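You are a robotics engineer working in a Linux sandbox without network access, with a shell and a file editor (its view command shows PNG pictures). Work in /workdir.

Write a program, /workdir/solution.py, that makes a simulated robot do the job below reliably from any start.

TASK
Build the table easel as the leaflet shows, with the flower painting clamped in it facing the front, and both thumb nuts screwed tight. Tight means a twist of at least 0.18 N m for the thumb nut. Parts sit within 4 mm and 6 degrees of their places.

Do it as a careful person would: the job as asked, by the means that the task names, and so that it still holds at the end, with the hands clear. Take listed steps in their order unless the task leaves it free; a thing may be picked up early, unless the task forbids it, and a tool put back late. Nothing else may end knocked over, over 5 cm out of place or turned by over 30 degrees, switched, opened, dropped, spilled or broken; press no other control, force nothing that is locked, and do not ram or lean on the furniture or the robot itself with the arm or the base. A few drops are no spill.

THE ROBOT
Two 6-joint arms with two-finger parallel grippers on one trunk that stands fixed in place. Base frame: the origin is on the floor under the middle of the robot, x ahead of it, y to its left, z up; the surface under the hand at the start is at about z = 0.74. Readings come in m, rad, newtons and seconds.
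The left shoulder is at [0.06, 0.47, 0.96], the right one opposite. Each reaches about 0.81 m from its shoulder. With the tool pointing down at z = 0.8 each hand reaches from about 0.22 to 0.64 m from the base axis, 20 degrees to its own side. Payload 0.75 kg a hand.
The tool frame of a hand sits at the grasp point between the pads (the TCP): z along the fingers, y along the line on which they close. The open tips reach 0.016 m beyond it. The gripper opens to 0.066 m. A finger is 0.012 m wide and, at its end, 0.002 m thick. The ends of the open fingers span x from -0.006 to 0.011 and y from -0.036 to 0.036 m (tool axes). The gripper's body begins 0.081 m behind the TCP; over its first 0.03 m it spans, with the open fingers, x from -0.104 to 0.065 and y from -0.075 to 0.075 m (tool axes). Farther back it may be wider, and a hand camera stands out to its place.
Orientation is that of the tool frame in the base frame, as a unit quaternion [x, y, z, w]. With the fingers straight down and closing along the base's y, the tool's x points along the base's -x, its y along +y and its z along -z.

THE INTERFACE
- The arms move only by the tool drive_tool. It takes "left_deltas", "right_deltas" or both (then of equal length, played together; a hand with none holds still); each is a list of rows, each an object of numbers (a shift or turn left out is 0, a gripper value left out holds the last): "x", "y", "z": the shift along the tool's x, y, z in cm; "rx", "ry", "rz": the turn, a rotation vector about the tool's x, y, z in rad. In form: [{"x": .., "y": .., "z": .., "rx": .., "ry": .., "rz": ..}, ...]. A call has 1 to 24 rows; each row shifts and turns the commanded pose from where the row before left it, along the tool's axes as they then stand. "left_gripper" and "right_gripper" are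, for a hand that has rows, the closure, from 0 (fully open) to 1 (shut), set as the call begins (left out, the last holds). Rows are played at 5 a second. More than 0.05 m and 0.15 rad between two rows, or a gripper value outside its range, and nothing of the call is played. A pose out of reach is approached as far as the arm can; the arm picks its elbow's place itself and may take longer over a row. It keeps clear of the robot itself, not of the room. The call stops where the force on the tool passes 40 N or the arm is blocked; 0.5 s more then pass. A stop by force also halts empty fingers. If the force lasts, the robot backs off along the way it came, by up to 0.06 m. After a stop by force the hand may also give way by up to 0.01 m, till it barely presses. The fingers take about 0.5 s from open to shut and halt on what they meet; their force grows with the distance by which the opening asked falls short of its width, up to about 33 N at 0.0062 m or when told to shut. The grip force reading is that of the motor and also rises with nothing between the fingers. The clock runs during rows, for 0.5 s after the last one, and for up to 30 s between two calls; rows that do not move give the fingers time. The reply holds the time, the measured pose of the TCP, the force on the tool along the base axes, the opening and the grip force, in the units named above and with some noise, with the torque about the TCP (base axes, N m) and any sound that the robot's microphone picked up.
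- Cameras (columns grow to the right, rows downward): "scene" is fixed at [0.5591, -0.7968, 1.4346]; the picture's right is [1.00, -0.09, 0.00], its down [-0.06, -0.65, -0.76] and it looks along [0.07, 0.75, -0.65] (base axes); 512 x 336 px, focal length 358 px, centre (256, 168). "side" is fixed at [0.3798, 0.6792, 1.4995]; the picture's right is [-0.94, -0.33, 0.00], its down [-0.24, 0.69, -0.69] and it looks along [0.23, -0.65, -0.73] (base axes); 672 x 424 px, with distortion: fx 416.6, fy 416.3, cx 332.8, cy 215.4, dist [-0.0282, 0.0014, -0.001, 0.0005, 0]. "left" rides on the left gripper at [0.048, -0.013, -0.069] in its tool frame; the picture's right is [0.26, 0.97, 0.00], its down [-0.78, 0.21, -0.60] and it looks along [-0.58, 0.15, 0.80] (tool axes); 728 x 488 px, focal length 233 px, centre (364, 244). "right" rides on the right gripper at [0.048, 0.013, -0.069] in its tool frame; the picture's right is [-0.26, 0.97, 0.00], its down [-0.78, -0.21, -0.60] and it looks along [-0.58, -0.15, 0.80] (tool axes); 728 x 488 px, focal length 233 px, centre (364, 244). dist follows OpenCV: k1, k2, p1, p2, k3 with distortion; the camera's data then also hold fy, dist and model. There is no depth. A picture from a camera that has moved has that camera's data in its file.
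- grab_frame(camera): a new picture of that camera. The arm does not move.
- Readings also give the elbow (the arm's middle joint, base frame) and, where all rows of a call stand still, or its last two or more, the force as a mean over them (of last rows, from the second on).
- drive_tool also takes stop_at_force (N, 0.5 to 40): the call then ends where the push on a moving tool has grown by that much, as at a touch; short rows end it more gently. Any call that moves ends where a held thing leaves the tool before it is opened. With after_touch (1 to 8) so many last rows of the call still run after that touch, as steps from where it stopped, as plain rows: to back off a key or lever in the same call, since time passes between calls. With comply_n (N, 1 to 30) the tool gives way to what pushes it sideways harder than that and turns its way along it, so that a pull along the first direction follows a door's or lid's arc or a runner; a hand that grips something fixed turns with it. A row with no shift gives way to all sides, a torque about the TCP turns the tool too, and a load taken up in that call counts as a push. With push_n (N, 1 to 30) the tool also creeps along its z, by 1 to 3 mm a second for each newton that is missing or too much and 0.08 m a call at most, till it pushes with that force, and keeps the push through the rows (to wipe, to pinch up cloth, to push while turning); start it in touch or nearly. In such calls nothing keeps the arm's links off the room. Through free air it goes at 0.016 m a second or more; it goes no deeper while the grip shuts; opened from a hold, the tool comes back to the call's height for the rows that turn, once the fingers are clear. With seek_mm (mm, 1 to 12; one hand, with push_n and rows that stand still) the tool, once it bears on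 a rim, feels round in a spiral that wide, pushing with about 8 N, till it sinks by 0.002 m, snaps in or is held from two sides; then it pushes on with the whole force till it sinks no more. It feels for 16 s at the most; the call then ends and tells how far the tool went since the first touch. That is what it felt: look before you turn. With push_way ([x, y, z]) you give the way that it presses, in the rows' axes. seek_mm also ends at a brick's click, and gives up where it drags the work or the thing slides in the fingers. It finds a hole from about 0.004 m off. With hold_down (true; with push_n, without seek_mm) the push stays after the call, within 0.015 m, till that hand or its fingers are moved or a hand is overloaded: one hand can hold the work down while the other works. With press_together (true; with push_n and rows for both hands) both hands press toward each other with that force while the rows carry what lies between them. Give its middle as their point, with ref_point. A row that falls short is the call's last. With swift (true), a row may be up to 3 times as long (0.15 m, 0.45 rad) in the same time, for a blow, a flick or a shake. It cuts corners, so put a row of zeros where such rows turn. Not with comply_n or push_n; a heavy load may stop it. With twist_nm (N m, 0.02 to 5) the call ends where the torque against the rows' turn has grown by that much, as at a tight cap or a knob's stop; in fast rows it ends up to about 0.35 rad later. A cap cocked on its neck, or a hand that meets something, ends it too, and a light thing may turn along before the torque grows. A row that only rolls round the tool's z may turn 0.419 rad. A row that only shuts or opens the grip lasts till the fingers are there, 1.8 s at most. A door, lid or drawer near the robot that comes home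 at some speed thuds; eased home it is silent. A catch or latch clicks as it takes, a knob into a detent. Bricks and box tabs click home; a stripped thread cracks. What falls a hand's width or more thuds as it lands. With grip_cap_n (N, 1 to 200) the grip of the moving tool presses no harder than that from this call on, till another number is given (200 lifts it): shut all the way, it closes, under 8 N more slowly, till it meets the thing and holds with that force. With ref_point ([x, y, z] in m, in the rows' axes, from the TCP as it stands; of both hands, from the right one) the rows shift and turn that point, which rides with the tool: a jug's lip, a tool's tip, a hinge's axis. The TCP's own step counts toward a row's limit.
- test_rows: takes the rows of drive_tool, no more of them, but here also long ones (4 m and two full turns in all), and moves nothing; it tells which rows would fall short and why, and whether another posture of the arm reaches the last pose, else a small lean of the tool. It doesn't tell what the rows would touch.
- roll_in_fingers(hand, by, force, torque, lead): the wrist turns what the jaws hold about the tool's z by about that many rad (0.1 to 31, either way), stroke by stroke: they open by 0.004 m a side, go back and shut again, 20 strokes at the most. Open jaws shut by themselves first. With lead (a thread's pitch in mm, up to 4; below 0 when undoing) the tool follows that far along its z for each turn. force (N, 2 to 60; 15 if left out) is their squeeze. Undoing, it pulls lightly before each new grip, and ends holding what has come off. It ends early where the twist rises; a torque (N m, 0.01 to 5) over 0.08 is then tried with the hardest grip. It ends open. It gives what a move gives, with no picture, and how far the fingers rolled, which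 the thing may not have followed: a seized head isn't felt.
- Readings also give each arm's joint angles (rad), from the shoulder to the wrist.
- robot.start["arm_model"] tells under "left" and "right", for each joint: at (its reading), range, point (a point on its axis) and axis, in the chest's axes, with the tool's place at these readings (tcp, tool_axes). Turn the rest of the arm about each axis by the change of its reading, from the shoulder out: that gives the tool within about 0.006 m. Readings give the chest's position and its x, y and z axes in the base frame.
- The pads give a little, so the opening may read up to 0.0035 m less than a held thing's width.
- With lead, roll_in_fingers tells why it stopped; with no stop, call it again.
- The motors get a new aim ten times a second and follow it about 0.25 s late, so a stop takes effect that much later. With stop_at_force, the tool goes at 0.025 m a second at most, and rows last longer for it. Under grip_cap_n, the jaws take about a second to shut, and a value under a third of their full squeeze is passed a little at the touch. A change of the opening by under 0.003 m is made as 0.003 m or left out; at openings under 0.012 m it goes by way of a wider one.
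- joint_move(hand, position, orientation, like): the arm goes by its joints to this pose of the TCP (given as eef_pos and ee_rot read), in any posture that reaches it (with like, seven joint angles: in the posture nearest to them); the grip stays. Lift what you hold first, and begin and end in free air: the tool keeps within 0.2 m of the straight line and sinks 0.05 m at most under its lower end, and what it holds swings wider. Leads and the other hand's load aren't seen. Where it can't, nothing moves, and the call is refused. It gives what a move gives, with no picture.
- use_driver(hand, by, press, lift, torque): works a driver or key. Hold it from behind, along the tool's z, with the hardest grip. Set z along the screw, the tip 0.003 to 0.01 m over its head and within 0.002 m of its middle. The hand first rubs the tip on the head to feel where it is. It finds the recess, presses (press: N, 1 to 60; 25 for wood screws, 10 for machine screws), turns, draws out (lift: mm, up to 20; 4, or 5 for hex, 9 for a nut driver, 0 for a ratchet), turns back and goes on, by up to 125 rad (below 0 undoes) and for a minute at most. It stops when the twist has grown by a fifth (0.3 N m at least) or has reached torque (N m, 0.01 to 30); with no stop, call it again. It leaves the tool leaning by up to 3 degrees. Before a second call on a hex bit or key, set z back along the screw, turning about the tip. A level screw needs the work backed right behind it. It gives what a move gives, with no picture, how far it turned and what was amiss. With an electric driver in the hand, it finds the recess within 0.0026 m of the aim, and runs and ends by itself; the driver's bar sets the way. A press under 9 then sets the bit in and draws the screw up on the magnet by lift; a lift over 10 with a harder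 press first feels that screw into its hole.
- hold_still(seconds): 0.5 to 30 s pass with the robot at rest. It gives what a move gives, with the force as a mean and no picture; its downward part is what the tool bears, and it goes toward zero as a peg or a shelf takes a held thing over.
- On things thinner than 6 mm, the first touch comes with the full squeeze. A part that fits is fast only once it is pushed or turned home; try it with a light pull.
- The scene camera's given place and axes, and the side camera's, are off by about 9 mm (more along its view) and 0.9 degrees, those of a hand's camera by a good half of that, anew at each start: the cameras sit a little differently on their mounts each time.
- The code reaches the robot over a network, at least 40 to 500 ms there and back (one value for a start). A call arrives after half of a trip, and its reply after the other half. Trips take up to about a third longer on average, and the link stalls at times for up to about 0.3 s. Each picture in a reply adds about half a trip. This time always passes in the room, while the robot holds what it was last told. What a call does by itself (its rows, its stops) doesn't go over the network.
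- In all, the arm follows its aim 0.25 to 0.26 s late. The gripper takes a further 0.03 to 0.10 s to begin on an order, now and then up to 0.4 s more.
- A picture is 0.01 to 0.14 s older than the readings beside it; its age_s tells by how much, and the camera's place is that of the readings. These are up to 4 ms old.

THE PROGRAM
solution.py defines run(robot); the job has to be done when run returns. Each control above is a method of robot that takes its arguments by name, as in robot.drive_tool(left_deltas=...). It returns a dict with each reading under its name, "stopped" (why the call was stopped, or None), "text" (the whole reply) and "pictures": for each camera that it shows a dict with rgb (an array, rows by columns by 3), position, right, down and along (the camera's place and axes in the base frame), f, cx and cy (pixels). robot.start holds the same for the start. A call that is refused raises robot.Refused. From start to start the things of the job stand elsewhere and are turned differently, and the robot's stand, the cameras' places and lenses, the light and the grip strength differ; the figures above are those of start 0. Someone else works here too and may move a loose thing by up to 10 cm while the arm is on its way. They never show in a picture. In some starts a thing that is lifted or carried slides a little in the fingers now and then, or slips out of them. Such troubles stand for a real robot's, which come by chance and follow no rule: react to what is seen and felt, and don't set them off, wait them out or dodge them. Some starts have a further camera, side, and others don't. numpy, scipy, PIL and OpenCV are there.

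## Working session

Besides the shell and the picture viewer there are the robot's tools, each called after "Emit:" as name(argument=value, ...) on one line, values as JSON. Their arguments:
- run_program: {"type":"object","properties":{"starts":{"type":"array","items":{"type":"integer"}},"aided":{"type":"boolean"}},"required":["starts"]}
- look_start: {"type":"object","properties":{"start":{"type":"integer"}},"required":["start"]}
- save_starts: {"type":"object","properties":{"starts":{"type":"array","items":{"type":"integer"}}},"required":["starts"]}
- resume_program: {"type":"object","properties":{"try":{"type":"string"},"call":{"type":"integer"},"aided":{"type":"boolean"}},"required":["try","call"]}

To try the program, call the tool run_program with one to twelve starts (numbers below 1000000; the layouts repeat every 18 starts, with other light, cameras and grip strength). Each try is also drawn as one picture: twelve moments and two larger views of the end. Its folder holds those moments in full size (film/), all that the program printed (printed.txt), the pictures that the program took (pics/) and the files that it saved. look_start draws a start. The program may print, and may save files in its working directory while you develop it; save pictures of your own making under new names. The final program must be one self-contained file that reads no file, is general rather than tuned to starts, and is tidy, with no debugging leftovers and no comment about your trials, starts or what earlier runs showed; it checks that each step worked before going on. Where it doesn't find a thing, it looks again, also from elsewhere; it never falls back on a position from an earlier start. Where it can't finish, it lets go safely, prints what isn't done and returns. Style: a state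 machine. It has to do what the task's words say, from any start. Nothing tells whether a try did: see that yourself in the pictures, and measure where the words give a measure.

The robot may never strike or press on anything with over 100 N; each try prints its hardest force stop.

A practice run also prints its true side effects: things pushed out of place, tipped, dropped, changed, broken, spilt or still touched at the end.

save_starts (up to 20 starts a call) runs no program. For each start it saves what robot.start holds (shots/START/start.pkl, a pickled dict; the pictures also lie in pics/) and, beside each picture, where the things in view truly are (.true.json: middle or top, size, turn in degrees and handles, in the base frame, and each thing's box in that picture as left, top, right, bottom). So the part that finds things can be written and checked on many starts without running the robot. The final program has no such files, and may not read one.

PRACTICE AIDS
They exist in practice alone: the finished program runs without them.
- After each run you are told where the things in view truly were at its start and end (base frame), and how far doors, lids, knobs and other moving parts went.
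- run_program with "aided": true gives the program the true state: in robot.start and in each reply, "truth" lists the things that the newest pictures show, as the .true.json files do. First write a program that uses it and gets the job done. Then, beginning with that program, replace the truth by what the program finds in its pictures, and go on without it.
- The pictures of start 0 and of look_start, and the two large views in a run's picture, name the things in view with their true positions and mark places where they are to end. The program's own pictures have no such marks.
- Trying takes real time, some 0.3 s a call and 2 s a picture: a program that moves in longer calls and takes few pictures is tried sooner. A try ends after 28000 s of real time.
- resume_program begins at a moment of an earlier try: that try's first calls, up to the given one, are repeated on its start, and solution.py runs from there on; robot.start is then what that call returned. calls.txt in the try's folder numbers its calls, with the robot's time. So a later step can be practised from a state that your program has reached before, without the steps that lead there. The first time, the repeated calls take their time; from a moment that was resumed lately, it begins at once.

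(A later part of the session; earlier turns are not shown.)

```bash
cd /workdir && ls . src dev runs && wc -l src/*.py dev/*.py && cat dev/build.sh
```

```text
.:
__pycache__
dev
pics
runs
shots
solution.py
src
start0
v

dev:
ba.py
ba1.pkl
base0.py
build.sh
cam.pkl
draw.py
e1.py
e2.py
e3.py
harness.py
kin.py
models.py
off.py
plot.py
sheet.py
t1.py
t10.py
t11.py
t12.py
t13.py
t14.py
t15.py
t2.py
t3.py
t4.py
t5.py
t6.py
t7.py
t8.py
t9.py
tools.py

runs:
002_start7
003_start7
004_start7
005_start7
006_start7
007_start25
007_start7
008_start25
009_start20
009_start7
010_start0
011_start11
011_start13
011_start14
011_start16
011_start2
011_start4
011_start6
011_start8
011_start9

src:
a_geom.py
b_shapes.py
c_kin.py
d_vision.py
e_arm.py
f_parts.py
g_search.py
h_look.py
   74 src/a_geom.py
  100 src/b_shapes.py
   68 src/c_kin.py
  187 src/d_vision.py
  260 src/e_arm.py
   78 src/f_parts.py
  204 src/g_search.py
  122 src/h_look.py
   60 dev/ba.py
   42 dev/base0.py
   17 dev/draw.py
   30 dev/e1.py
   30 dev/e2.py
   16 dev/e3.py
   54 dev/harness.py
   25 dev/kin.py
   19 dev/models.py
   40 dev/off.py
   13 dev/plot.py
   15 dev/sheet.py
   10 dev/t1.py
   15 dev/t10.py
   24 dev/t11.py
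   50 dev/t12.py
    8 dev/t13.py
   15 dev/t14.py
    3 dev/t15.py
   51 dev/t2.py
   25 dev/t3.py
   25 dev/t4.py
   25 dev/t5.py
   12 dev/t6.py
   10 dev/t7.py
   17 dev/t8.py
    3 dev/t9.py
    9 dev/tools.py
 1756 total
#!/bin/bash
# build.sh [extra dev files...]
cd /workdir; cat src/*.py > solution.py
if [ $# -gt 0 ]; then cat dev/harness.py dev/draw.py "$@" >> solution.py; fi
python -m py_compile solution.py && wc -l solution.py
```

```bash
cd /workdir && cat src/a_geom.py src/b_shapes.py src/c_kin.py
```

```text
from copy import copy
from functools import cached_property
from itertools import islice

import cv2
import numpy as np
from scipy.optimize import least_squares
from scipy.spatial import ConvexHull
from scipy.spatial.distance import cdist
from scipy.spatial.transform import Rotation

MM = 1e-3
DEG = np.pi / 180
X, Y, Z = np.eye(3)


# ---------------------------------------------------------------- geometry

def unit(v):
    v = np.asarray(v, float)
    return v / np.maximum(np.linalg.norm(v, axis=-1, keepdims=True), 1e-12)


def norm(v):
    return float(np.linalg.norm(v))


def rot(w):
    return cv2.Rodrigues(np.asarray(w, float))[0]


def rotvec(R):
    return Rotation.from_matrix(R).as_rotvec()


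def pose(p=(0, 0, 0), R=np.eye(3)):
    T = np.eye(4)
    T[:3, :3], T[:3, 3] = R, p
    return T


def turn(axis, angle):
    return pose(R=rot(np.asarray(axis, float) * angle))


def inv(T):
    return pose(-T[:3, :3].T @ T[:3, 3], T[:3, :3].T)


def apply(T, points):
    return np.asarray(points, float) @ T[:3, :3].T + T[:3, 3]


def shifted(T, d):
    """T moved by d, given in the outer frame."""
    return pose(T[:3, 3] + d, T[:3, :3])


def nudged(T, d):
    """T moved by d[:3] and turned about its own origin by d[3:], in the outer frame."""
    return pose(T[:3, 3] + d[:3], rot(d[3:]) @ T[:3, :3])


def gap(A, B):
    """The nudge that takes B to A."""
    return np.r_[A[:3, 3] - B[:3, 3], rotvec(A[:3, :3] @ B[:3, :3].T)]


def heading(v):
    return float(np.arctan2(v[1], v[0]))


def wrap(a):
    return (a + np.pi) % (2 * np.pi) - np.pi


# ---------------------------------------------------------------- solids

WOOD, BOARD, TABLE, BLACK, RED, STEEL, HOLE, WHITE, KNOB, UNKNOWN = range(10)
COLOURS = np.array([[205, 162, 112], [80, 59, 45], [120, 120, 120], [40, 38, 36], [185, 50, 52], [140, 133, 128],
                    [45, 31, 20], [260, 245, 235], [66, 64, 65], [140, 135, 130]], float)


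class Solid:
    """A convex piece of one material, from its corners in mm."""

    def __init__(self, corners, material, lines=True):
        v = np.asarray(corners, float) * MM
        eq = ConvexHull(v).equations
        planes = eq[np.unique(np.round(eq, 5), axis=0, return_index=True)[1]]
        on = np.abs(v @ planes[:, :3].T + planes[:, 3]) < 1e-6
        self.corners, self.planes, self.material, self.edges = v, planes, material, []
        for a in range(len(v) if lines else 0):
            for b in range(a):
                both = np.flatnonzero(on[a] & on[b])
                if len(both) == 2:
                    self.edges.append((v[a], v[b], planes[both[0], :3], planes[both[1], :3]))


def box(x, y, z, material=WOOD):
    return Solid([(a, b, c) for a in x for b in y for c in z], material)


def stack(levels, material=WOOD):
    """A bar along z from rows of (z, half x, half y)."""
    return Solid([(a * hx, b * hy, z) for z, hx, hy in levels for a in (-1, 1) for b in (-1, 1)], material)


def rod(levels, material, at=(0, 0), axis=2, sides=20):
    """A round piece from rows of (place along the axis, radius)."""
    a = np.arange(sides) * 2 * np.pi / sides
    rings = [np.c_[at[0] + r * np.cos(a), at[1] + r * np.sin(a), np.full(sides, h)] for h, r in levels]
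    return Solid(np.roll(np.vstack(rings), axis + 1, axis=1), material)


class Shape:
    """A union of solids, with points along its edges."""

    def __init__(self, solids, step=1.0 * MM):
        self.solids = solids
        self.planes = np.vstack([s.planes for s in solids])
        sizes = [len(s.planes) for s in solids]
        self.first = np.cumsum([0] + sizes[:-1])
        self.owner = np.repeat(np.arange(len(solids)), sizes)
        self.material = np.array([s.material for s in solids])
        self.corners = np.vstack([s.corners for s in solids])
        self.low, self.high = self.corners.min(0), self.corners.max(0)
        self.edges = np.array([e for s in solids for e in s.edges]).reshape(-1, 4, 3)
        counts = np.ceil(np.linalg.norm(self.edges[:, 1] - self.edges[:, 0], axis=1) / step).astype(int)
        self.edge = np.repeat(np.arange(len(counts)), counts)
        self.share = np.concatenate([(np.arange(n) + 0.5) / n for n in counts] + [[]])
        e = self.edges[self.edge]
        self.points = e[:, 0] + self.share[:, None] * (e[:, 1] - e[:, 0])
        self.steps = (e[:, 1] - e[:, 0]) / counts[self.edge, None]
        self.normals = e[:, 2:]
        self.smooth = np.sum(e[:, 2] * e[:, 3], axis=1) > 0.9
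        self.hull = self.points[np.unique(np.round(self.points / (10 * MM)), axis=0, return_index=True)[1]]

    def cast(self, origin, rays):
        """For each ray: how far it goes, and the normal and material that it meets."""
        far, normal, material = np.full(len(rays), np.inf), np.zeros((len(rays), 3)), np.zeros(len(rays), int)
        safe = np.where(np.abs(rays) < 1e-9, 1e-9, rays)
        a, b = (self.low - origin) / safe, (self.high - origin) / safe
        near = np.flatnonzero(np.maximum(np.minimum(a, b).max(1), 0) <= np.maximum(a, b).min(1))
        if len(near):
            slope = rays[near] @ self.planes[:, :3].T
            slope[np.abs(slope) < 1e-9] = 1e-9
            t = -(self.planes[:, :3] @ origin + self.planes[:, 3]) / slope
            entering = np.where(slope < 0, t, -np.inf)
            enter = np.maximum.reduceat(entering, self.first, axis=1)
            leave = np.minimum.reduceat(np.where(slope > 0, t, np.inf), self.first, axis=1)
            enter[(enter > leave) | (enter < 0)] = np.inf
            solid = enter.argmin(1)
            face = np.where(self.owner == solid[:, None], entering, -np.inf).argmax(1)
            far[near], normal[near], material[near] = enter.min(1), self.planes[face, :3], self.material[solid]
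        return far, normal, material

    def distance(self, points):
        """A lower bound of each point's distance, below 0 inside."""
        d = points @ self.planes[:, :3].T + self.planes[:, 3]
        return np.maximum.reduceat(d, self.first, axis=1).min(1)


class Body:
    """A shape at a pose; T is None while nobody knows where it is."""

    def __init__(self, name, shape, T=None):
        self.name, self.shape, self.T = name, shape, T

    def middle(self):
        return apply(self.T, (self.shape.low + self.shape.high) / 2)

    def corners(self):
        return apply(self.T, self.shape.corners)


# ---------------------------------------------------------------- an arm's kinematics

def about(axis, angle):
    """Rotation matrices about a coordinate axis for an array of angles."""
    i, j = (axis + 1) % 3, (axis + 2) % 3
    R = np.zeros(np.shape(angle) + (3, 3))
    R[..., axis, axis] = 1
    R[..., i, i] = R[..., j, j] = np.cos(angle)
    R[..., j, i] = np.sin(angle)
    R[..., i, j] = -np.sin(angle)
    return R


class Chain:
    """Waist, shoulder, elbow, forearm roll, wrist pitch and wrist roll, as the robot's arm model gives them."""

    USED = [0, 1, 3, 4, 5, 6]

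    def __init__(self, model, chest):
        at, limits, point, axis = (np.array(model[k])[self.USED] for k in ('at', 'range', 'point', 'axis'))
        tool = np.array(model['tool_axes']).T
        upper, fore = point[2] - point[1], point[4] - point[2]
        self.shoulder = point[1] + chest
        self.upper, self.fore, self.hand = norm(upper), norm(fore), norm(model['tcp'] - point[4])
        self.sign = np.sign([axis[0, 2], 1, 1, axis[3] @ fore, 1, axis[5] @ tool[:, 2]])
        self.low, self.high = np.sort(limits * self.sign[:, None]).T + np.array([[6], [-6]]) * DEG
        self.low[2], self.low[4] = 0.5, 12 * DEG
        self.crook = np.arctan2(upper[:2] @ unit(fore[:2]), upper[2]) - at[1]
        self.flange = np.eye(3)
        self.flange = np.round(self.tool(at * self.sign)[:3, :3].T @ tool)

    def joints(self, q):
        """The places of the elbow and the wrist, and the forearm's axes."""
        waist = about(2, q[..., 0])
        forearm = waist @ about(1, q[..., 1] + q[..., 2])
        elbow = self.shoulder + self.upper * (waist @ about(1, q[..., 1] + self.crook))[..., 2]
        return elbow, elbow + self.fore * forearm[..., 2], forearm

    def tool(self, q):
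        _, wrist, forearm = self.joints(q)
        T = np.zeros(q.shape[:-1] + (4, 4))
        T[..., :3, :3] = forearm @ about(2, q[..., 3]) @ about(1, q[..., 4]) @ about(2, q[..., 5]) @ self.flange
        T[..., :3, 3], T[..., 3, 3] = wrist + self.hand * T[..., :3, 2], 1
        return T

    def jacobian(self, q, point):
        """How a point that rides on the tool shifts and turns with each joint."""
        elbow, wrist, forearm = self.joints(q)
        axes = np.array([Z, forearm[:, 1], forearm[:, 1], forearm[:, 2], forearm @ about(2, q[3])[:, 1],
                         self.tool(q)[:3, 2]])
        centres = np.array([self.shoulder, self.shoulder, elbow, wrist, wrist, wrist])
        return np.vstack([np.cross(axes, point - centres).T, axes.T])

    def solve(self, T):
        """Joint angles for tool poses, and how far inside their limits they lie (below 0: out of reach)."""
        w = T[..., :3, 3] - self.hand * T[..., :3, 2] - self.shoulder
        span = np.linalg.norm(w, axis=-1)
        cosine = (span ** 2 - self.upper ** 2 - self.fore ** 2) / (2 * self.upper * self.fore)
        bend = np.arccos(np.clip(cosine, -1, 1))
        lean = np.arctan2(np.hypot(w[..., 0], w[..., 1]), w[..., 2])
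        lean = lean - np.arctan2(self.fore * np.sin(bend), self.upper + self.fore * np.cos(bend))
        waist = np.arctan2(w[..., 1], w[..., 0])
        R = about(1, -lean - bend) @ about(2, -waist) @ T[..., :3, :3] @ self.flange.T
        q = np.stack([waist, lean - self.crook, bend + self.crook, np.arctan2(R[..., 1, 2], R[..., 0, 2]),
                      np.arccos(np.clip(R[..., 2, 2], -1, 1)), np.arctan2(R[..., 2, 1], -R[..., 2, 0])], axis=-1)
        return q, np.minimum(q - self.low, self.high - q).min(-1)
```

```bash
cd /workdir && cat src/d_vision.py src/e_arm.py
```

```text
# ---------------------------------------------------------------- pictures

TABLE_Z = 0.74
MIX = np.array([[1 / 3, 1 / 3, 1 / 3], [0.9, 0, -0.9], [0.6, -1.2, 0.6]], np.float32)
UNITS = np.array([MM] * 3 + [DEG] * 3)


def camera_pose(picture):
    axes = np.column_stack([picture['right'], picture['down'], picture['along']])
    return pose(picture['position'], Rotation.from_matrix(axes).as_matrix())


class View:
    """A picture with its camera's pose T (x right, y down, z along) and what rides in front of that camera."""

    def __init__(self, picture, T, gain):
        self.rgb, self.T, self.gain = picture['rgb'], T, gain
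        self.f, self.centre = picture['f'], np.array([picture['cx'] - 0.5, picture['cy'] - 0.5])
        self.size = np.array(self.rgb.shape[1::-1])
        self.riders, self.others = [], []

    def colours(self):
        return self.rgb.astype(np.float32) * self.gain.astype(np.float32)

    @cached_property
    def image(self):
        return cv2.transform(self.colours(), MIX)

    def grippers(self):
        return [Body(b.name, b.shape, self.T @ b.T) for b in self.riders] + self.others

    def project(self, points):
        c = apply(inv(self.T), points)
        return c[..., :2] / np.maximum(c[..., 2:], 1e-4) * self.f + self.centre, c[..., 2]

    def rays(self, pixels):
        return unit(np.c_[(pixels - self.centre) / self.f, np.ones(len(pixels))]) @ self.T[:3, :3].T

    def inside(self, pixels, margin=3):
        return np.all((pixels > margin) & (pixels < self.size - 1 - margin), axis=-1)


def sample(image, pixels):
    p = pixels.astype(np.float32)
    return cv2.remap(image, p[..., 0], p[..., 1], cv2.INTER_LINEAR, borderMode=cv2.BORDER_REPLICATE)


def cast(bodies, origin, rays):
    """Cast rays at bodies and the table: distance, expected colour, material, number of the body."""
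    down = rays[:, 2] < -1e-3
    far = np.where(down, (TABLE_Z - 4 * MM - origin[2]) / np.where(down, rays[:, 2], -1), np.inf)
    material, up = np.where(far < 0.6, TABLE, UNKNOWN), np.ones(len(rays))
    which = np.full(len(rays), -1)
    for number, body in enumerate(bodies):
        t, n, m = body.shape.cast(apply(inv(body.T), origin), rays @ body.T[:3, :3])
        hit = t < far
        far[hit], material[hit], up[hit], which[hit] = t[hit], m[hit], n[hit] @ body.T[2, :3], number
    shade = np.interp(up, [-1, 0, 1], [0.35, 0.6, 1.0])
    return far, (COLOURS[material] * shade[:, None]) @ MIX.T, material, which


class Outline:
    """Points on the edges of one body that should show in a view, with the change of colour across them."""

    def __init__(self, view, body, world, spacing=3.0, most=200, clear=1.6):
        shape, eye, bodies = body.shape, view.T[:3, 3], world + view.grippers()
        places = apply(body.T, shape.points)
        pixel, depth = view.project(places)
        along = view.project(apply(body.T, shape.points + shape.steps))[0] - pixel
        facing = np.einsum('nij,nj->ni', shape.normals, apply(inv(body.T), eye) - shape.points) > 0
        keep = (depth > 0.02) & view.inside(pixel) & np.where(shape.smooth, facing.sum(1) == 1, facing.any(1))
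        run = np.cumsum(np.linalg.norm(along, axis=1) * keep)
        i = np.flatnonzero(keep & (np.diff(np.floor(run / max(spacing, run[-1] / (4 * most))), prepend=0) > 0))
        i = i[cast(bodies, eye, view.rays(pixel[i]))[0] > np.linalg.norm(places[i] - eye, axis=1) - 0.7 * MM]
        normal = unit(along[i]) @ np.array([[0, 1], [-1, 0]])
        beside = pixel[i] + np.array([-clear, -0.15, 0.15, clear])[:, None, None] * normal
        _, colour, material, _ = cast(bodies, eye, view.rays(beside.reshape(-1, 2)))
        colour, material = colour.reshape(4, -1, 3), material.reshape(4, -1)
        change = colour[2] - colour[1]
        stray = np.linalg.norm(colour[0] - colour[1], axis=1) + np.linalg.norm(colour[3] - colour[2], axis=1)
        size = np.linalg.norm(change, axis=1)
        vague = np.isin(material[1:3], (TABLE, UNKNOWN, STEEL)).any(0) & np.isin(material[1:3], (WOOD, RED)).any(0)
        change[vague, 0] *= 0.3
        good = np.flatnonzero((size > 22) & (stray < 0.7 * size))
        good = good[np.unique(np.linspace(0, len(good) - 1, min(most, len(good))).astype(int))]
        self.view, self.body, self.points = view, body, shape.points[i[good]]
        self.normal, self.change = normal[good], change[good]

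    def __len__(self):
        return len(self.points)

    def match(self, reach):
        """Look up to reach pixels across each edge for it; sets target and strength."""
        pixel = self.view.project(apply(self.body.T, self.points))[0]
        offsets = np.arange(-np.ceil(reach) - 2, np.ceil(reach) + 2.1, 0.5)
        along = self.normal @ np.array([[0, 1], [-1, 0]])
        line = pixel[:, None] + offsets[:, None] * self.normal[:, None]
        profile = sum(sample(self.view.image, line + k * along[:, None]) for k in (-1, 0, 1)) / 3
        slope = (profile[:, 4:] - profile[:, :-4] + profile[:, 3:-1] - profile[:, 1:-3]) / 1.5
        offsets = offsets[2:-2]
        size = np.linalg.norm(self.change, axis=1)
        response = np.einsum('nkc,nc->nk', slope, self.change / size[:, None])
        peak = (response[:, 1:-1] >= response[:, :-2]) & (response[:, 1:-1] > response[:, 2:])
        fair = response[:, 1:-1] > 0.45 * np.linalg.norm(slope[:, 1:-1], axis=2)
        worth = np.minimum(response[:, 1:-1], 0.7 * size[:, None]) * np.exp(-0.7 * (offsets[1:-1] / reach) ** 2)
        worth = worth * (peak & fair)
        k, rows = worth.argmax(1) + 1, np.arange(len(pixel))
        a, b, c = (response[rows, k + d] for d in (-1, 0, 1))
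        offset = offsets[k] + 0.25 * np.clip((a - c) / np.minimum(a - 2 * b + c, -1e-6), -1, 1)
        self.target = pixel + offset[:, None] * self.normal
        self.strength = np.clip(b / 25, 0.3, 1) * ((worth.max(1) > 0) & (b > np.maximum(6, 0.1 * size)))

    def misfit(self):
        """Distances from the targets in pixels, the points, and the distances' slopes by the points' places."""
        places = apply(self.body.T, self.points)
        c = apply(inv(self.view.T), places)
        z = np.maximum(c[:, 2:], 1e-3)
        r = np.sum((c[:, :2] / z * self.view.f + self.view.centre - self.target) * self.normal, axis=1)
        g = np.c_[self.normal, -np.sum(self.normal * c[:, :2], axis=1) / z[:, 0]] * self.view.f / z
        return r, places, g @ self.view.T[:3, :3].T


class Slack:
    """Bodies or views that may move as one, by about sigma (mm, degrees) along and about the axes of a frame."""

    def __init__(self, members, sigma, frame=None):
        self.members, self.sigma = members, np.repeat(sigma, 6 // len(sigma)) * UNITS
        self.frame = members[0].T if frame is None else frame
        self.places = [inv(self.frame) @ m.T for m in members]
        self.x, self.certainty = np.zeros(6), np.diag(self.sigma ** -2.0)

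    def move(self, x):
        self.x = x
        for member, place in zip(self.members, self.places):
            member.T = self.frame @ pose(x[:3], rot(x[3:])) @ place

    def slopes(self, places, gradients):
        axes = self.frame[:3, :3]
        return np.c_[gradients @ axes, np.cross(places - apply(self.frame, self.x[:3]), gradients) @ axes]


def fit(views, bodies, slacks, world, reaches=(7, 5, 3, 2)):
    """Use the slack till the bodies' edges lie on the pictures' edges. Gives each body's (share found, points)."""
    prior = np.concatenate([s.sigma for s in slacks]) ** -2.0
    for reach in reaches:
        outlines = [o for o in (Outline(v, b, world) for v in views for b in bodies) if len(o) > 2]
        for o in outlines:
            o.match(reach)
        for _ in range(4):
            x = np.concatenate([s.x for s in slacks])
            H, g = np.diag(prior), prior * x
            for o in outlines:
                r, places, gradients = o.misfit()
                sides = [(o.body in s.members) - (o.view in s.members) for s in slacks]
                J = np.hstack([side * s.slopes(places, gradients) if side else np.zeros((len(r), 6))
                               for side, s in zip(sides, slacks)])
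                weighted = J.T * (o.strength / (1 + (r / (0.25 * reach)) ** 2))
                H, g = H + weighted @ J, g + weighted @ r
            for s, new in zip(slacks, (x - np.linalg.solve(H, g)).reshape(-1, 6)):
                s.move(new)
    spread = np.linalg.inv(H)
    for k, s in enumerate(slacks):
        s.spread = spread[6 * k:6 * k + 6, 6 * k:6 * k + 6]
    hits = {b: np.concatenate([[]] + [(np.abs(o.misfit()[0]) < 1) & (o.strength > 0) for o in outlines if o.body is b])
            for b in bodies}
    return {b: (h.sum() / (len(h) + 3), len(h)) for b, h in hits.items()}


def hunt(views, slack, world, blurs=(4.0, 2.5, 1.5), tries=1500):
    """A wide random search within the slack for the place where the edges show best."""
    dice, spread = np.random.default_rng(0), 1.0
    for blur in blurs:
        outlines = [o for o in (Outline(v, b, world, 5.0, 50) for v in views for b in slack.members) if len(o) > 2]
        xs = slack.x + dice.normal(size=(tries, 6)) * slack.sigma * spread * np.linspace(0, 1.3, tries)[:, None] ** 0.4
        turns, score = Rotation.from_rotvec(xs[:, 3:]).as_matrix(), np.zeros(tries)
        for o in outlines:
            local = apply(slack.places[slack.members.index(o.body)], o.points)
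            pixels = o.view.project(apply(slack.frame, local @ turns.transpose(0, 2, 1) + xs[:, None, :3]))[0]
            image, step = cv2.GaussianBlur(o.view.image, (0, 0), blur), o.normal * blur
            response = np.sum((sample(image, pixels + step) - sample(image, pixels - step)) * o.change, axis=2)
            score += np.clip(response / (0.45 * np.sum(o.change ** 2, axis=1)), -0.3, 1).sum(1)
        count = sum(map(len, outlines))
        slack.move(xs[np.argmax(score / (count + 1) - 0.004 * np.sum((xs / slack.sigma) ** 2, axis=1))])
        spread *= 0.4
    return score.max() / (count + 5)


# ---------------------------------------------------------------- the arms

class Trouble(Exception):
    """A step did not work; the text says what was seen."""


def finger_shape(side):
    tip = [(x, y, 15.95) for x in (-1.23, 8.54) for y in (-0.08, 1.8)]
    wedge = tip + [(-17.8, 4.5, -30), (-17.8, 14, -30), (17.7, 3.6, -30), (17.7, 21.9, -30)]
    root = [(x, y, z) for z, xs, ys in ((-22, (-15, 17), (2.5, 21)), (-36, (-21, 31), (3, 27)),
                                        (-58, (-27, 37), (3, 29)), (-76, (-20, 28), (0, 28))) for x in xs for y in ys]
    return Shape([Solid(np.array(wedge) * [1, side, 1], BLACK), Solid(np.array(root) * [1, side, 1], BLACK, False)])


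def balls(*groups):
    """Rows of (x, y, z, radius) in metres from groups of (xs, ys, zs, radius) in mm."""
    return np.array([(x, y, z, r) for xs, ys, zs, r in groups for x in xs for y in ys for z in zs]) * MM


FINGERS = {side: finger_shape(side) for side in (-1, 1)}
HOUSING = Shape([Solid([(a, b, c) for a in x for b in y for c in z], BLACK, False) for x, y, z in (
    ((-20, 27), (-75, 75), (-100, -76)), ((-36, 25), (-30, 30), (-230, -100)), ((-106, -20), (-22, 22), (-130, -88)),
    ((27, 65), (-26, 26), (-88, -70)))])
FINGER_BALLS = balls(((-0.5, 3.7, 8), (1.2,), (14.6,), 1.4), ((-2, 3.5, 8.5), (2.8,), (9,), 2.3),
                     ((-3.5, 3, 8.5), (4.7,), (1,), 3.4), ((-6, 2, 9), (7,), (-8,), 4.8),
                     ((-8, 1, 10), (9.5,), (-19,), 6.4), ((-11, 2, 15), (13,), (-31,), 9),
                     ((-13, 5, 23), (15,), (-46,), 12), ((-13, 5, 22), (15,), (-64,), 13))
HOUSING_BALLS = balls(((-7, 14), (-62, -37, -12, 12, 37, 62), (-88,), 15), ((-8,), (-15, 15), (-117,), 28),
                      ((-86, -60), (-6, 6), (-109,), 24), ((36, 54), (-15, 15), (-79,), 13),
                      ((0,), (0,), (-160, -200), 42))
FURNITURE = [Body('the robot', Shape([box((-300, 205), (-650, 650), (0, 840))]), np.eye(4))]
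PLAY = np.array([0.33, 0.65, 0.38, 0.25, 0.25, 0.3]) * DEG
JERK = np.array([0.07, 0.09, 0.09, 0.12, 0.12, 0.14]) * DEG
SUBSETS = [np.flatnonzero([n >> j & 1 for j in range(6)]) for n in range(1, 64)]
FULL_OPENING = 66 * MM


class Arm:
    """One arm in true joint angles q: readings plus the offsets that calibration finds.

    A joint moves only while its aim leads it by its sag plus or minus its play; both are learnt on the way.
    """

    def __init__(self, side, robot, world):
        start = robot.start
        self.side, self.robot, self.world, self.other = side, robot, world, None
        self.chain = Chain(start['arm_model'][side], np.array(start['chest position']))
        self.offset, self.gain = np.zeros(6), np.ones(3)
        self.given_mount = self.mount = inv(self.read_pose(start)) @ camera_pose(start['pictures'][side])
        self.read(start)
        self.aim, self.asked = self.read_pose(start), self.opening
        self.lead = np.c_[np.zeros(6), PLAY]
        self.doubt = np.tile(np.diag([0.4 * DEG, 0.1 * DEG]) ** 2, (6, 1, 1))
        self.held = self.grip = None

    def read_pose(self, reply):
        return pose(reply[self.side + '_eef_pos'], Rotation.from_quat(reply[self.side + '_ee_rot']).as_matrix())

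    def read(self, reply):
        self.reading = self.chain.solve(self.read_pose(reply))[0]
        self.opening = reply[self.side + '_opening']
        self.force, self.torque = (np.array(reply[self.side + k]) for k in ('_wrist_force', '_wrist_torque'))
        if getattr(self, 'held', None):
            self.held.T = self.T @ self.grip

    @property
    def q(self):
        return self.reading + self.offset

    @property
    def T(self):
        return self.chain.tool(self.q)

    def hold(self, body):
        self.held, self.grip = body, body and inv(self.T) @ body.T

    def gripper(self, T):
        fingers = [Body('finger', FINGERS[s], T @ pose(s * Y * self.opening / 2)) for s in (-1, 1)]
        return fingers + [Body('housing', HOUSING, T)]

    def view(self):
        picture = self.robot.grab_frame(camera=self.side)['pictures'][self.side]
        self.reading = self.chain.solve(camera_pose(picture) @ inv(self.given_mount))[0]
        if self.held:
            self.held.T = self.T @ self.grip
        view = View(picture, self.T @ self.mount, self.gain)
        view.riders, view.others = self.gripper(inv(self.mount))[:2], self.other.gripper(self.other.T)
        view.reading, view.arm = self.reading, self
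        return view

    # ---- moving

    def send(self, aims, **options):
        """Play poses as rows. Says whether all were played."""
        rows = []
        for T in aims:
            step = inv(self.aim) @ T
            shift, spin = step[:3, 3], rotvec(step[:3, :3])
            count = int(max(norm(shift) / 0.048, norm(spin) / 0.145)) + 1
            for k in range(count):
                row = np.r_[100 * shift @ rot(spin * k / count), spin] / count
                rows.append(dict(zip(('x', 'y', 'z', 'rx', 'ry', 'rz'), map(float, row))))
            self.aim = T
        options[self.side + '_gripper'] = float(np.clip(1 - self.asked / FULL_OPENING, 0, 1))
        for k in range(0, len(rows), 24):
            reply = self.robot.drive_tool(**{self.side + '_deltas': rows[k:k + 24]}, **options)
            self.read(reply)
            self.other.read(reply)
            if reply['stopped'] or any('out of reach' in key for key in reply):
                self.aim, self.halt = self.read_pose(reply), reply['stopped'] or 'out of reach'
                self.doubt[:, 0, 0] += (0.4 * DEG) ** 2
                return False
        return True

    def follow(self, path, free=True, **options):
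        """Go through joint angles, a row each, and end with the aim in the middle of the play."""
        path = np.vstack([self.q, path])
        steps = np.diff(path, axis=0)
        way = np.where(np.abs(steps) > 1e-5, np.sign(steps), 0)
        sag, play = self.lead.T
        aims = path[1:] - self.offset + sag + play * way
        if not self.send(self.chain.tool(np.vstack([aims, aims[-1], aims[-1], aims[-1] - play * way[-1]])), **options):
            return False
        travel = np.abs(steps).sum(0)
        self.doubt += np.diag([1, 0.1]) * (0.02 * DEG + 0.006 * min(travel.max(), 0.6)) ** 2
        steady = (way[-1] != 0) & ((np.abs(steps[-2:].sum(0)) > 0.3 * DEG) | (len(steps) == 1))
        for j in np.flatnonzero(steady & free):
            h = np.array([1, way[-1, j]])
            gain = self.doubt[j] @ h / (h @ self.doubt[j] @ h + (1.3 * JERK[j]) ** 2)
            self.lead[j] += gain * np.clip(path[-1, j] - self.q[j], -1.5 * DEG, 1.5 * DEG)
            self.lead[j, 1] = np.clip(self.lead[j, 1], 0.5 * PLAY[j], 1.8 * PLAY[j])
            self.doubt[j] -= np.outer(gain, h @ self.doubt[j])
        return True

    def straight(self, A, B, step=10 * MM, pivot=None):
        """Joint angles along the straight way from pose A to pose B, or None where some are out of reach."""
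        frame = pose(A[:3, 3] if pivot is None else pivot)
        d = gap(B @ inv(A) @ frame, frame)
        count = int(max(norm(d[:3]) / step, norm(d[3:]) * 0.15 / step)) + 1
        path, margin = self.chain.solve(np.array([nudged(frame, d * k / count) @ inv(frame) @ A
                                                  for k in range(count + 1)]))
        fair = margin[1:].min() > min(margin[0], 0) - 0.06 and np.abs(np.diff(path, axis=0)).max() < 1.0
        return path[1:] if fair else None

    def slide(self, goal, step=10 * MM, free=True, pivot=None, **options):
        path = self.straight(self.T, goal, step, pivot)
        if path is None:
            raise Trouble(f'the {self.side} arm cannot reach along a straight way')
        return self.follow(path, free, **options)

    def settle(self, goal, within=(1.0, 1.0), frame=None, tries=6, free=True):
        """Bring the tool to goal, judged at a frame that rides on it, moving only the joints that help."""
        frame = goal if frame is None else frame
        weigh = np.kron(np.eye(2), frame[:3, :3].T) / (np.repeat(within, 6 // len(within)) * UNITS)[:, None]
        for left in range(tries, -1, -1):
            now = self.T @ inv(goal) @ frame
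            error = weigh @ gap(frame, now)
            if norm(error) < 1 or not left:
                return norm(error) < 1
            J, best = weigh @ self.chain.jacobian(self.q, now[:3, 3]), (np.inf, None)
            for joints in SUBSETS:
                A, step = J[:, joints], np.zeros(6)
                step[joints] = np.linalg.solve(A.T @ A + np.eye(len(joints)) * 30, A.T @ error)
                cost = norm(error - J @ step) ** 2 + 0.5 * np.sum((A * JERK[joints]) ** 2)
                if cost < best[0] and np.abs(step[joints]).min() > 0.03 * DEG:
                    best = cost, step
            if best[1] is None or not self.follow([self.q + best[1]], free):
                return False

    def set_jaws(self, opening, rows=3, **options):
        self.asked = opening
        return self.send([self.aim] * rows, **options)

    # ---- keeping clear

    def bulk(self, Q, opening=None, load=True):
        """Balls that fill the hand, the forearm and the load at joint angles Q: centres, radii."""
        half = (self.opening if opening is None else opening) / 2
        parts = [HOUSING_BALLS] + [(FINGER_BALLS + [0, half, 0, 0]) * [1, s, 1, 1] for s in (-1, 1)]
        if self.held and load:
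            points = apply(self.grip, self.held.shape.hull)
            parts.append(np.c_[points, np.full(len(points), 1 * MM)])
        parts, T = np.vstack(parts), self.chain.tool(Q)
        elbow, wrist, _ = self.chain.joints(Q)
        forearm = wrist[:, None] + np.linspace(0.15, 1, 7)[:, None] * (elbow - wrist)[:, None]
        hand = parts[:, :3] @ T[:, :3, :3].transpose(0, 2, 1) + T[:, None, :3, 3]
        return np.concatenate([hand, forearm], axis=1), np.r_[parts[:, 3], np.full(7, 38 * MM)]

    def clearance(self, Q, opening=None, ignore=(), load=True, other=True, enough=30 * MM):
        """For each row of joint angles the least distance to anything known, up to enough."""
        centres, radii = self.bulk(np.atleast_2d(Q), opening, load)
        radii = np.broadcast_to(radii, centres.shape[:2])
        least = np.minimum(centres[..., 2] - radii - TABLE_Z, enough)
        for body in self.world.known() + FURNITURE:
            if body is not self.held and body not in ignore:
                local = apply(inv(body.T), centres)
                near = np.maximum(body.shape.low - local, local - body.shape.high).max(-1) - radii < least
                least[near] = np.minimum(least[near], body.shape.distance(local[near]) - radii[near])
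        if other:
            (theirs,), sizes = self.other.bulk(self.other.q[None], load=False)
            theirs, sizes = theirs[sizes > 4 * MM], sizes[sizes > 4 * MM]
            near = np.maximum(theirs.min(0) - centres, centres - theirs.max(0)).max(-1) < 0.13
            apart = (cdist(centres[near], theirs) - sizes).min(1) - radii[near]
            least[near] = np.minimum(least[near], apart - 10 * MM)
        return least.min(1)

    def between(self, a, b, step):
        """Joint angles from a to b (b included), so close that nothing on the hand moves over step at a time."""
        count = int(norm((b - a) * [0.6, 0.6, 0.45, 0.25, 0.28, 0.14]) / step) + 1
        return a + np.linspace(0, 1, count + 1)[1:, None] * (b - a)

    def route(self, goal, room=18 * MM):
        """Corners of a way in joint angles that keeps room from everything but near its ends, or None."""
        start, dice = self.q, np.random.default_rng(1)
        ends = np.array([start, goal])
        tight, places = np.minimum(self.clearance(ends) - 1 * MM, room), self.chain.tool(ends)

        def free(a, b):
            Q = self.between(a, b, 12 * MM)
            away = cdist(self.chain.tool(Q)[:, :3, 3], places[:, :3, 3])
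            return np.all(self.clearance(Q, enough=room) >= np.minimum((tight + 0.15 * away).min(1), room) - 1e-6)

        if free(start, goal):
            return [goal]
        trees = [[[start]], [[goal]]]
        for attempt in range(160):
            mine, theirs = trees[attempt % 2], trees[1 - attempt % 2]
            way = mine[0 if attempt < 12 else dice.integers(len(mine))]
            T = self.chain.tool(way[-1])
            inward = unit((self.chain.shoulder - T[:3, 3]) * [1, 1, 0])
            weights = dice.random(3) ** 2 if attempt > 3 else np.array([1, 0.3 * (attempt // 2), 0.3])
            shift = (0.04 + 0.14 * dice.random()) * unit(weights @ [Z, -T[:3, 2], inward])
            q, margin = self.chain.solve(nudged(T, np.r_[shift, dice.normal(size=3) * 0.004 * attempt]))
            if attempt > 20 and dice.random() < 0.4:
                q, margin = way[-1] + dice.random() * (theirs[0][0] - way[-1]) * (dice.random(6) < 0.5), 1
            if margin > 0 and free(way[-1], q):
                mine.append(way + [q])
                for rest in sorted(theirs, key=lambda w: norm(w[-1] - q))[:3]:
                    if free(q, rest[-1]):
                        corners = (mine[-1] + rest[::-1])[::1 if attempt % 2 == 0 else -1]
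                        for k in range(len(corners) - 2, 0, -1):
                            if free(corners[k - 1], corners[k + 1]):
                                del corners[k]
                        return corners[1:]
        return None

    def travel(self, goal, corners=None):
        """Go to joint angles by a free way, easing in and out at its corners."""
        corners = corners or self.route(goal)
        if corners is None:
            raise Trouble(f'the {self.side} arm finds no free way')
        path = []
        for a, b in zip([self.q] + corners, corners):
            count = len(self.between(a, b, (22 if self.held else 32) * MM)) + 2
            speed = np.minimum(np.minimum(np.arange(count) + 1, count - np.arange(count)), 3)
            path.extend(a + (np.cumsum(speed) / speed.sum())[:, None] * (b - a))
        if not self.follow(path):
            raise Trouble(f'the {self.side} arm was stopped on its way: {self.halt}')
```

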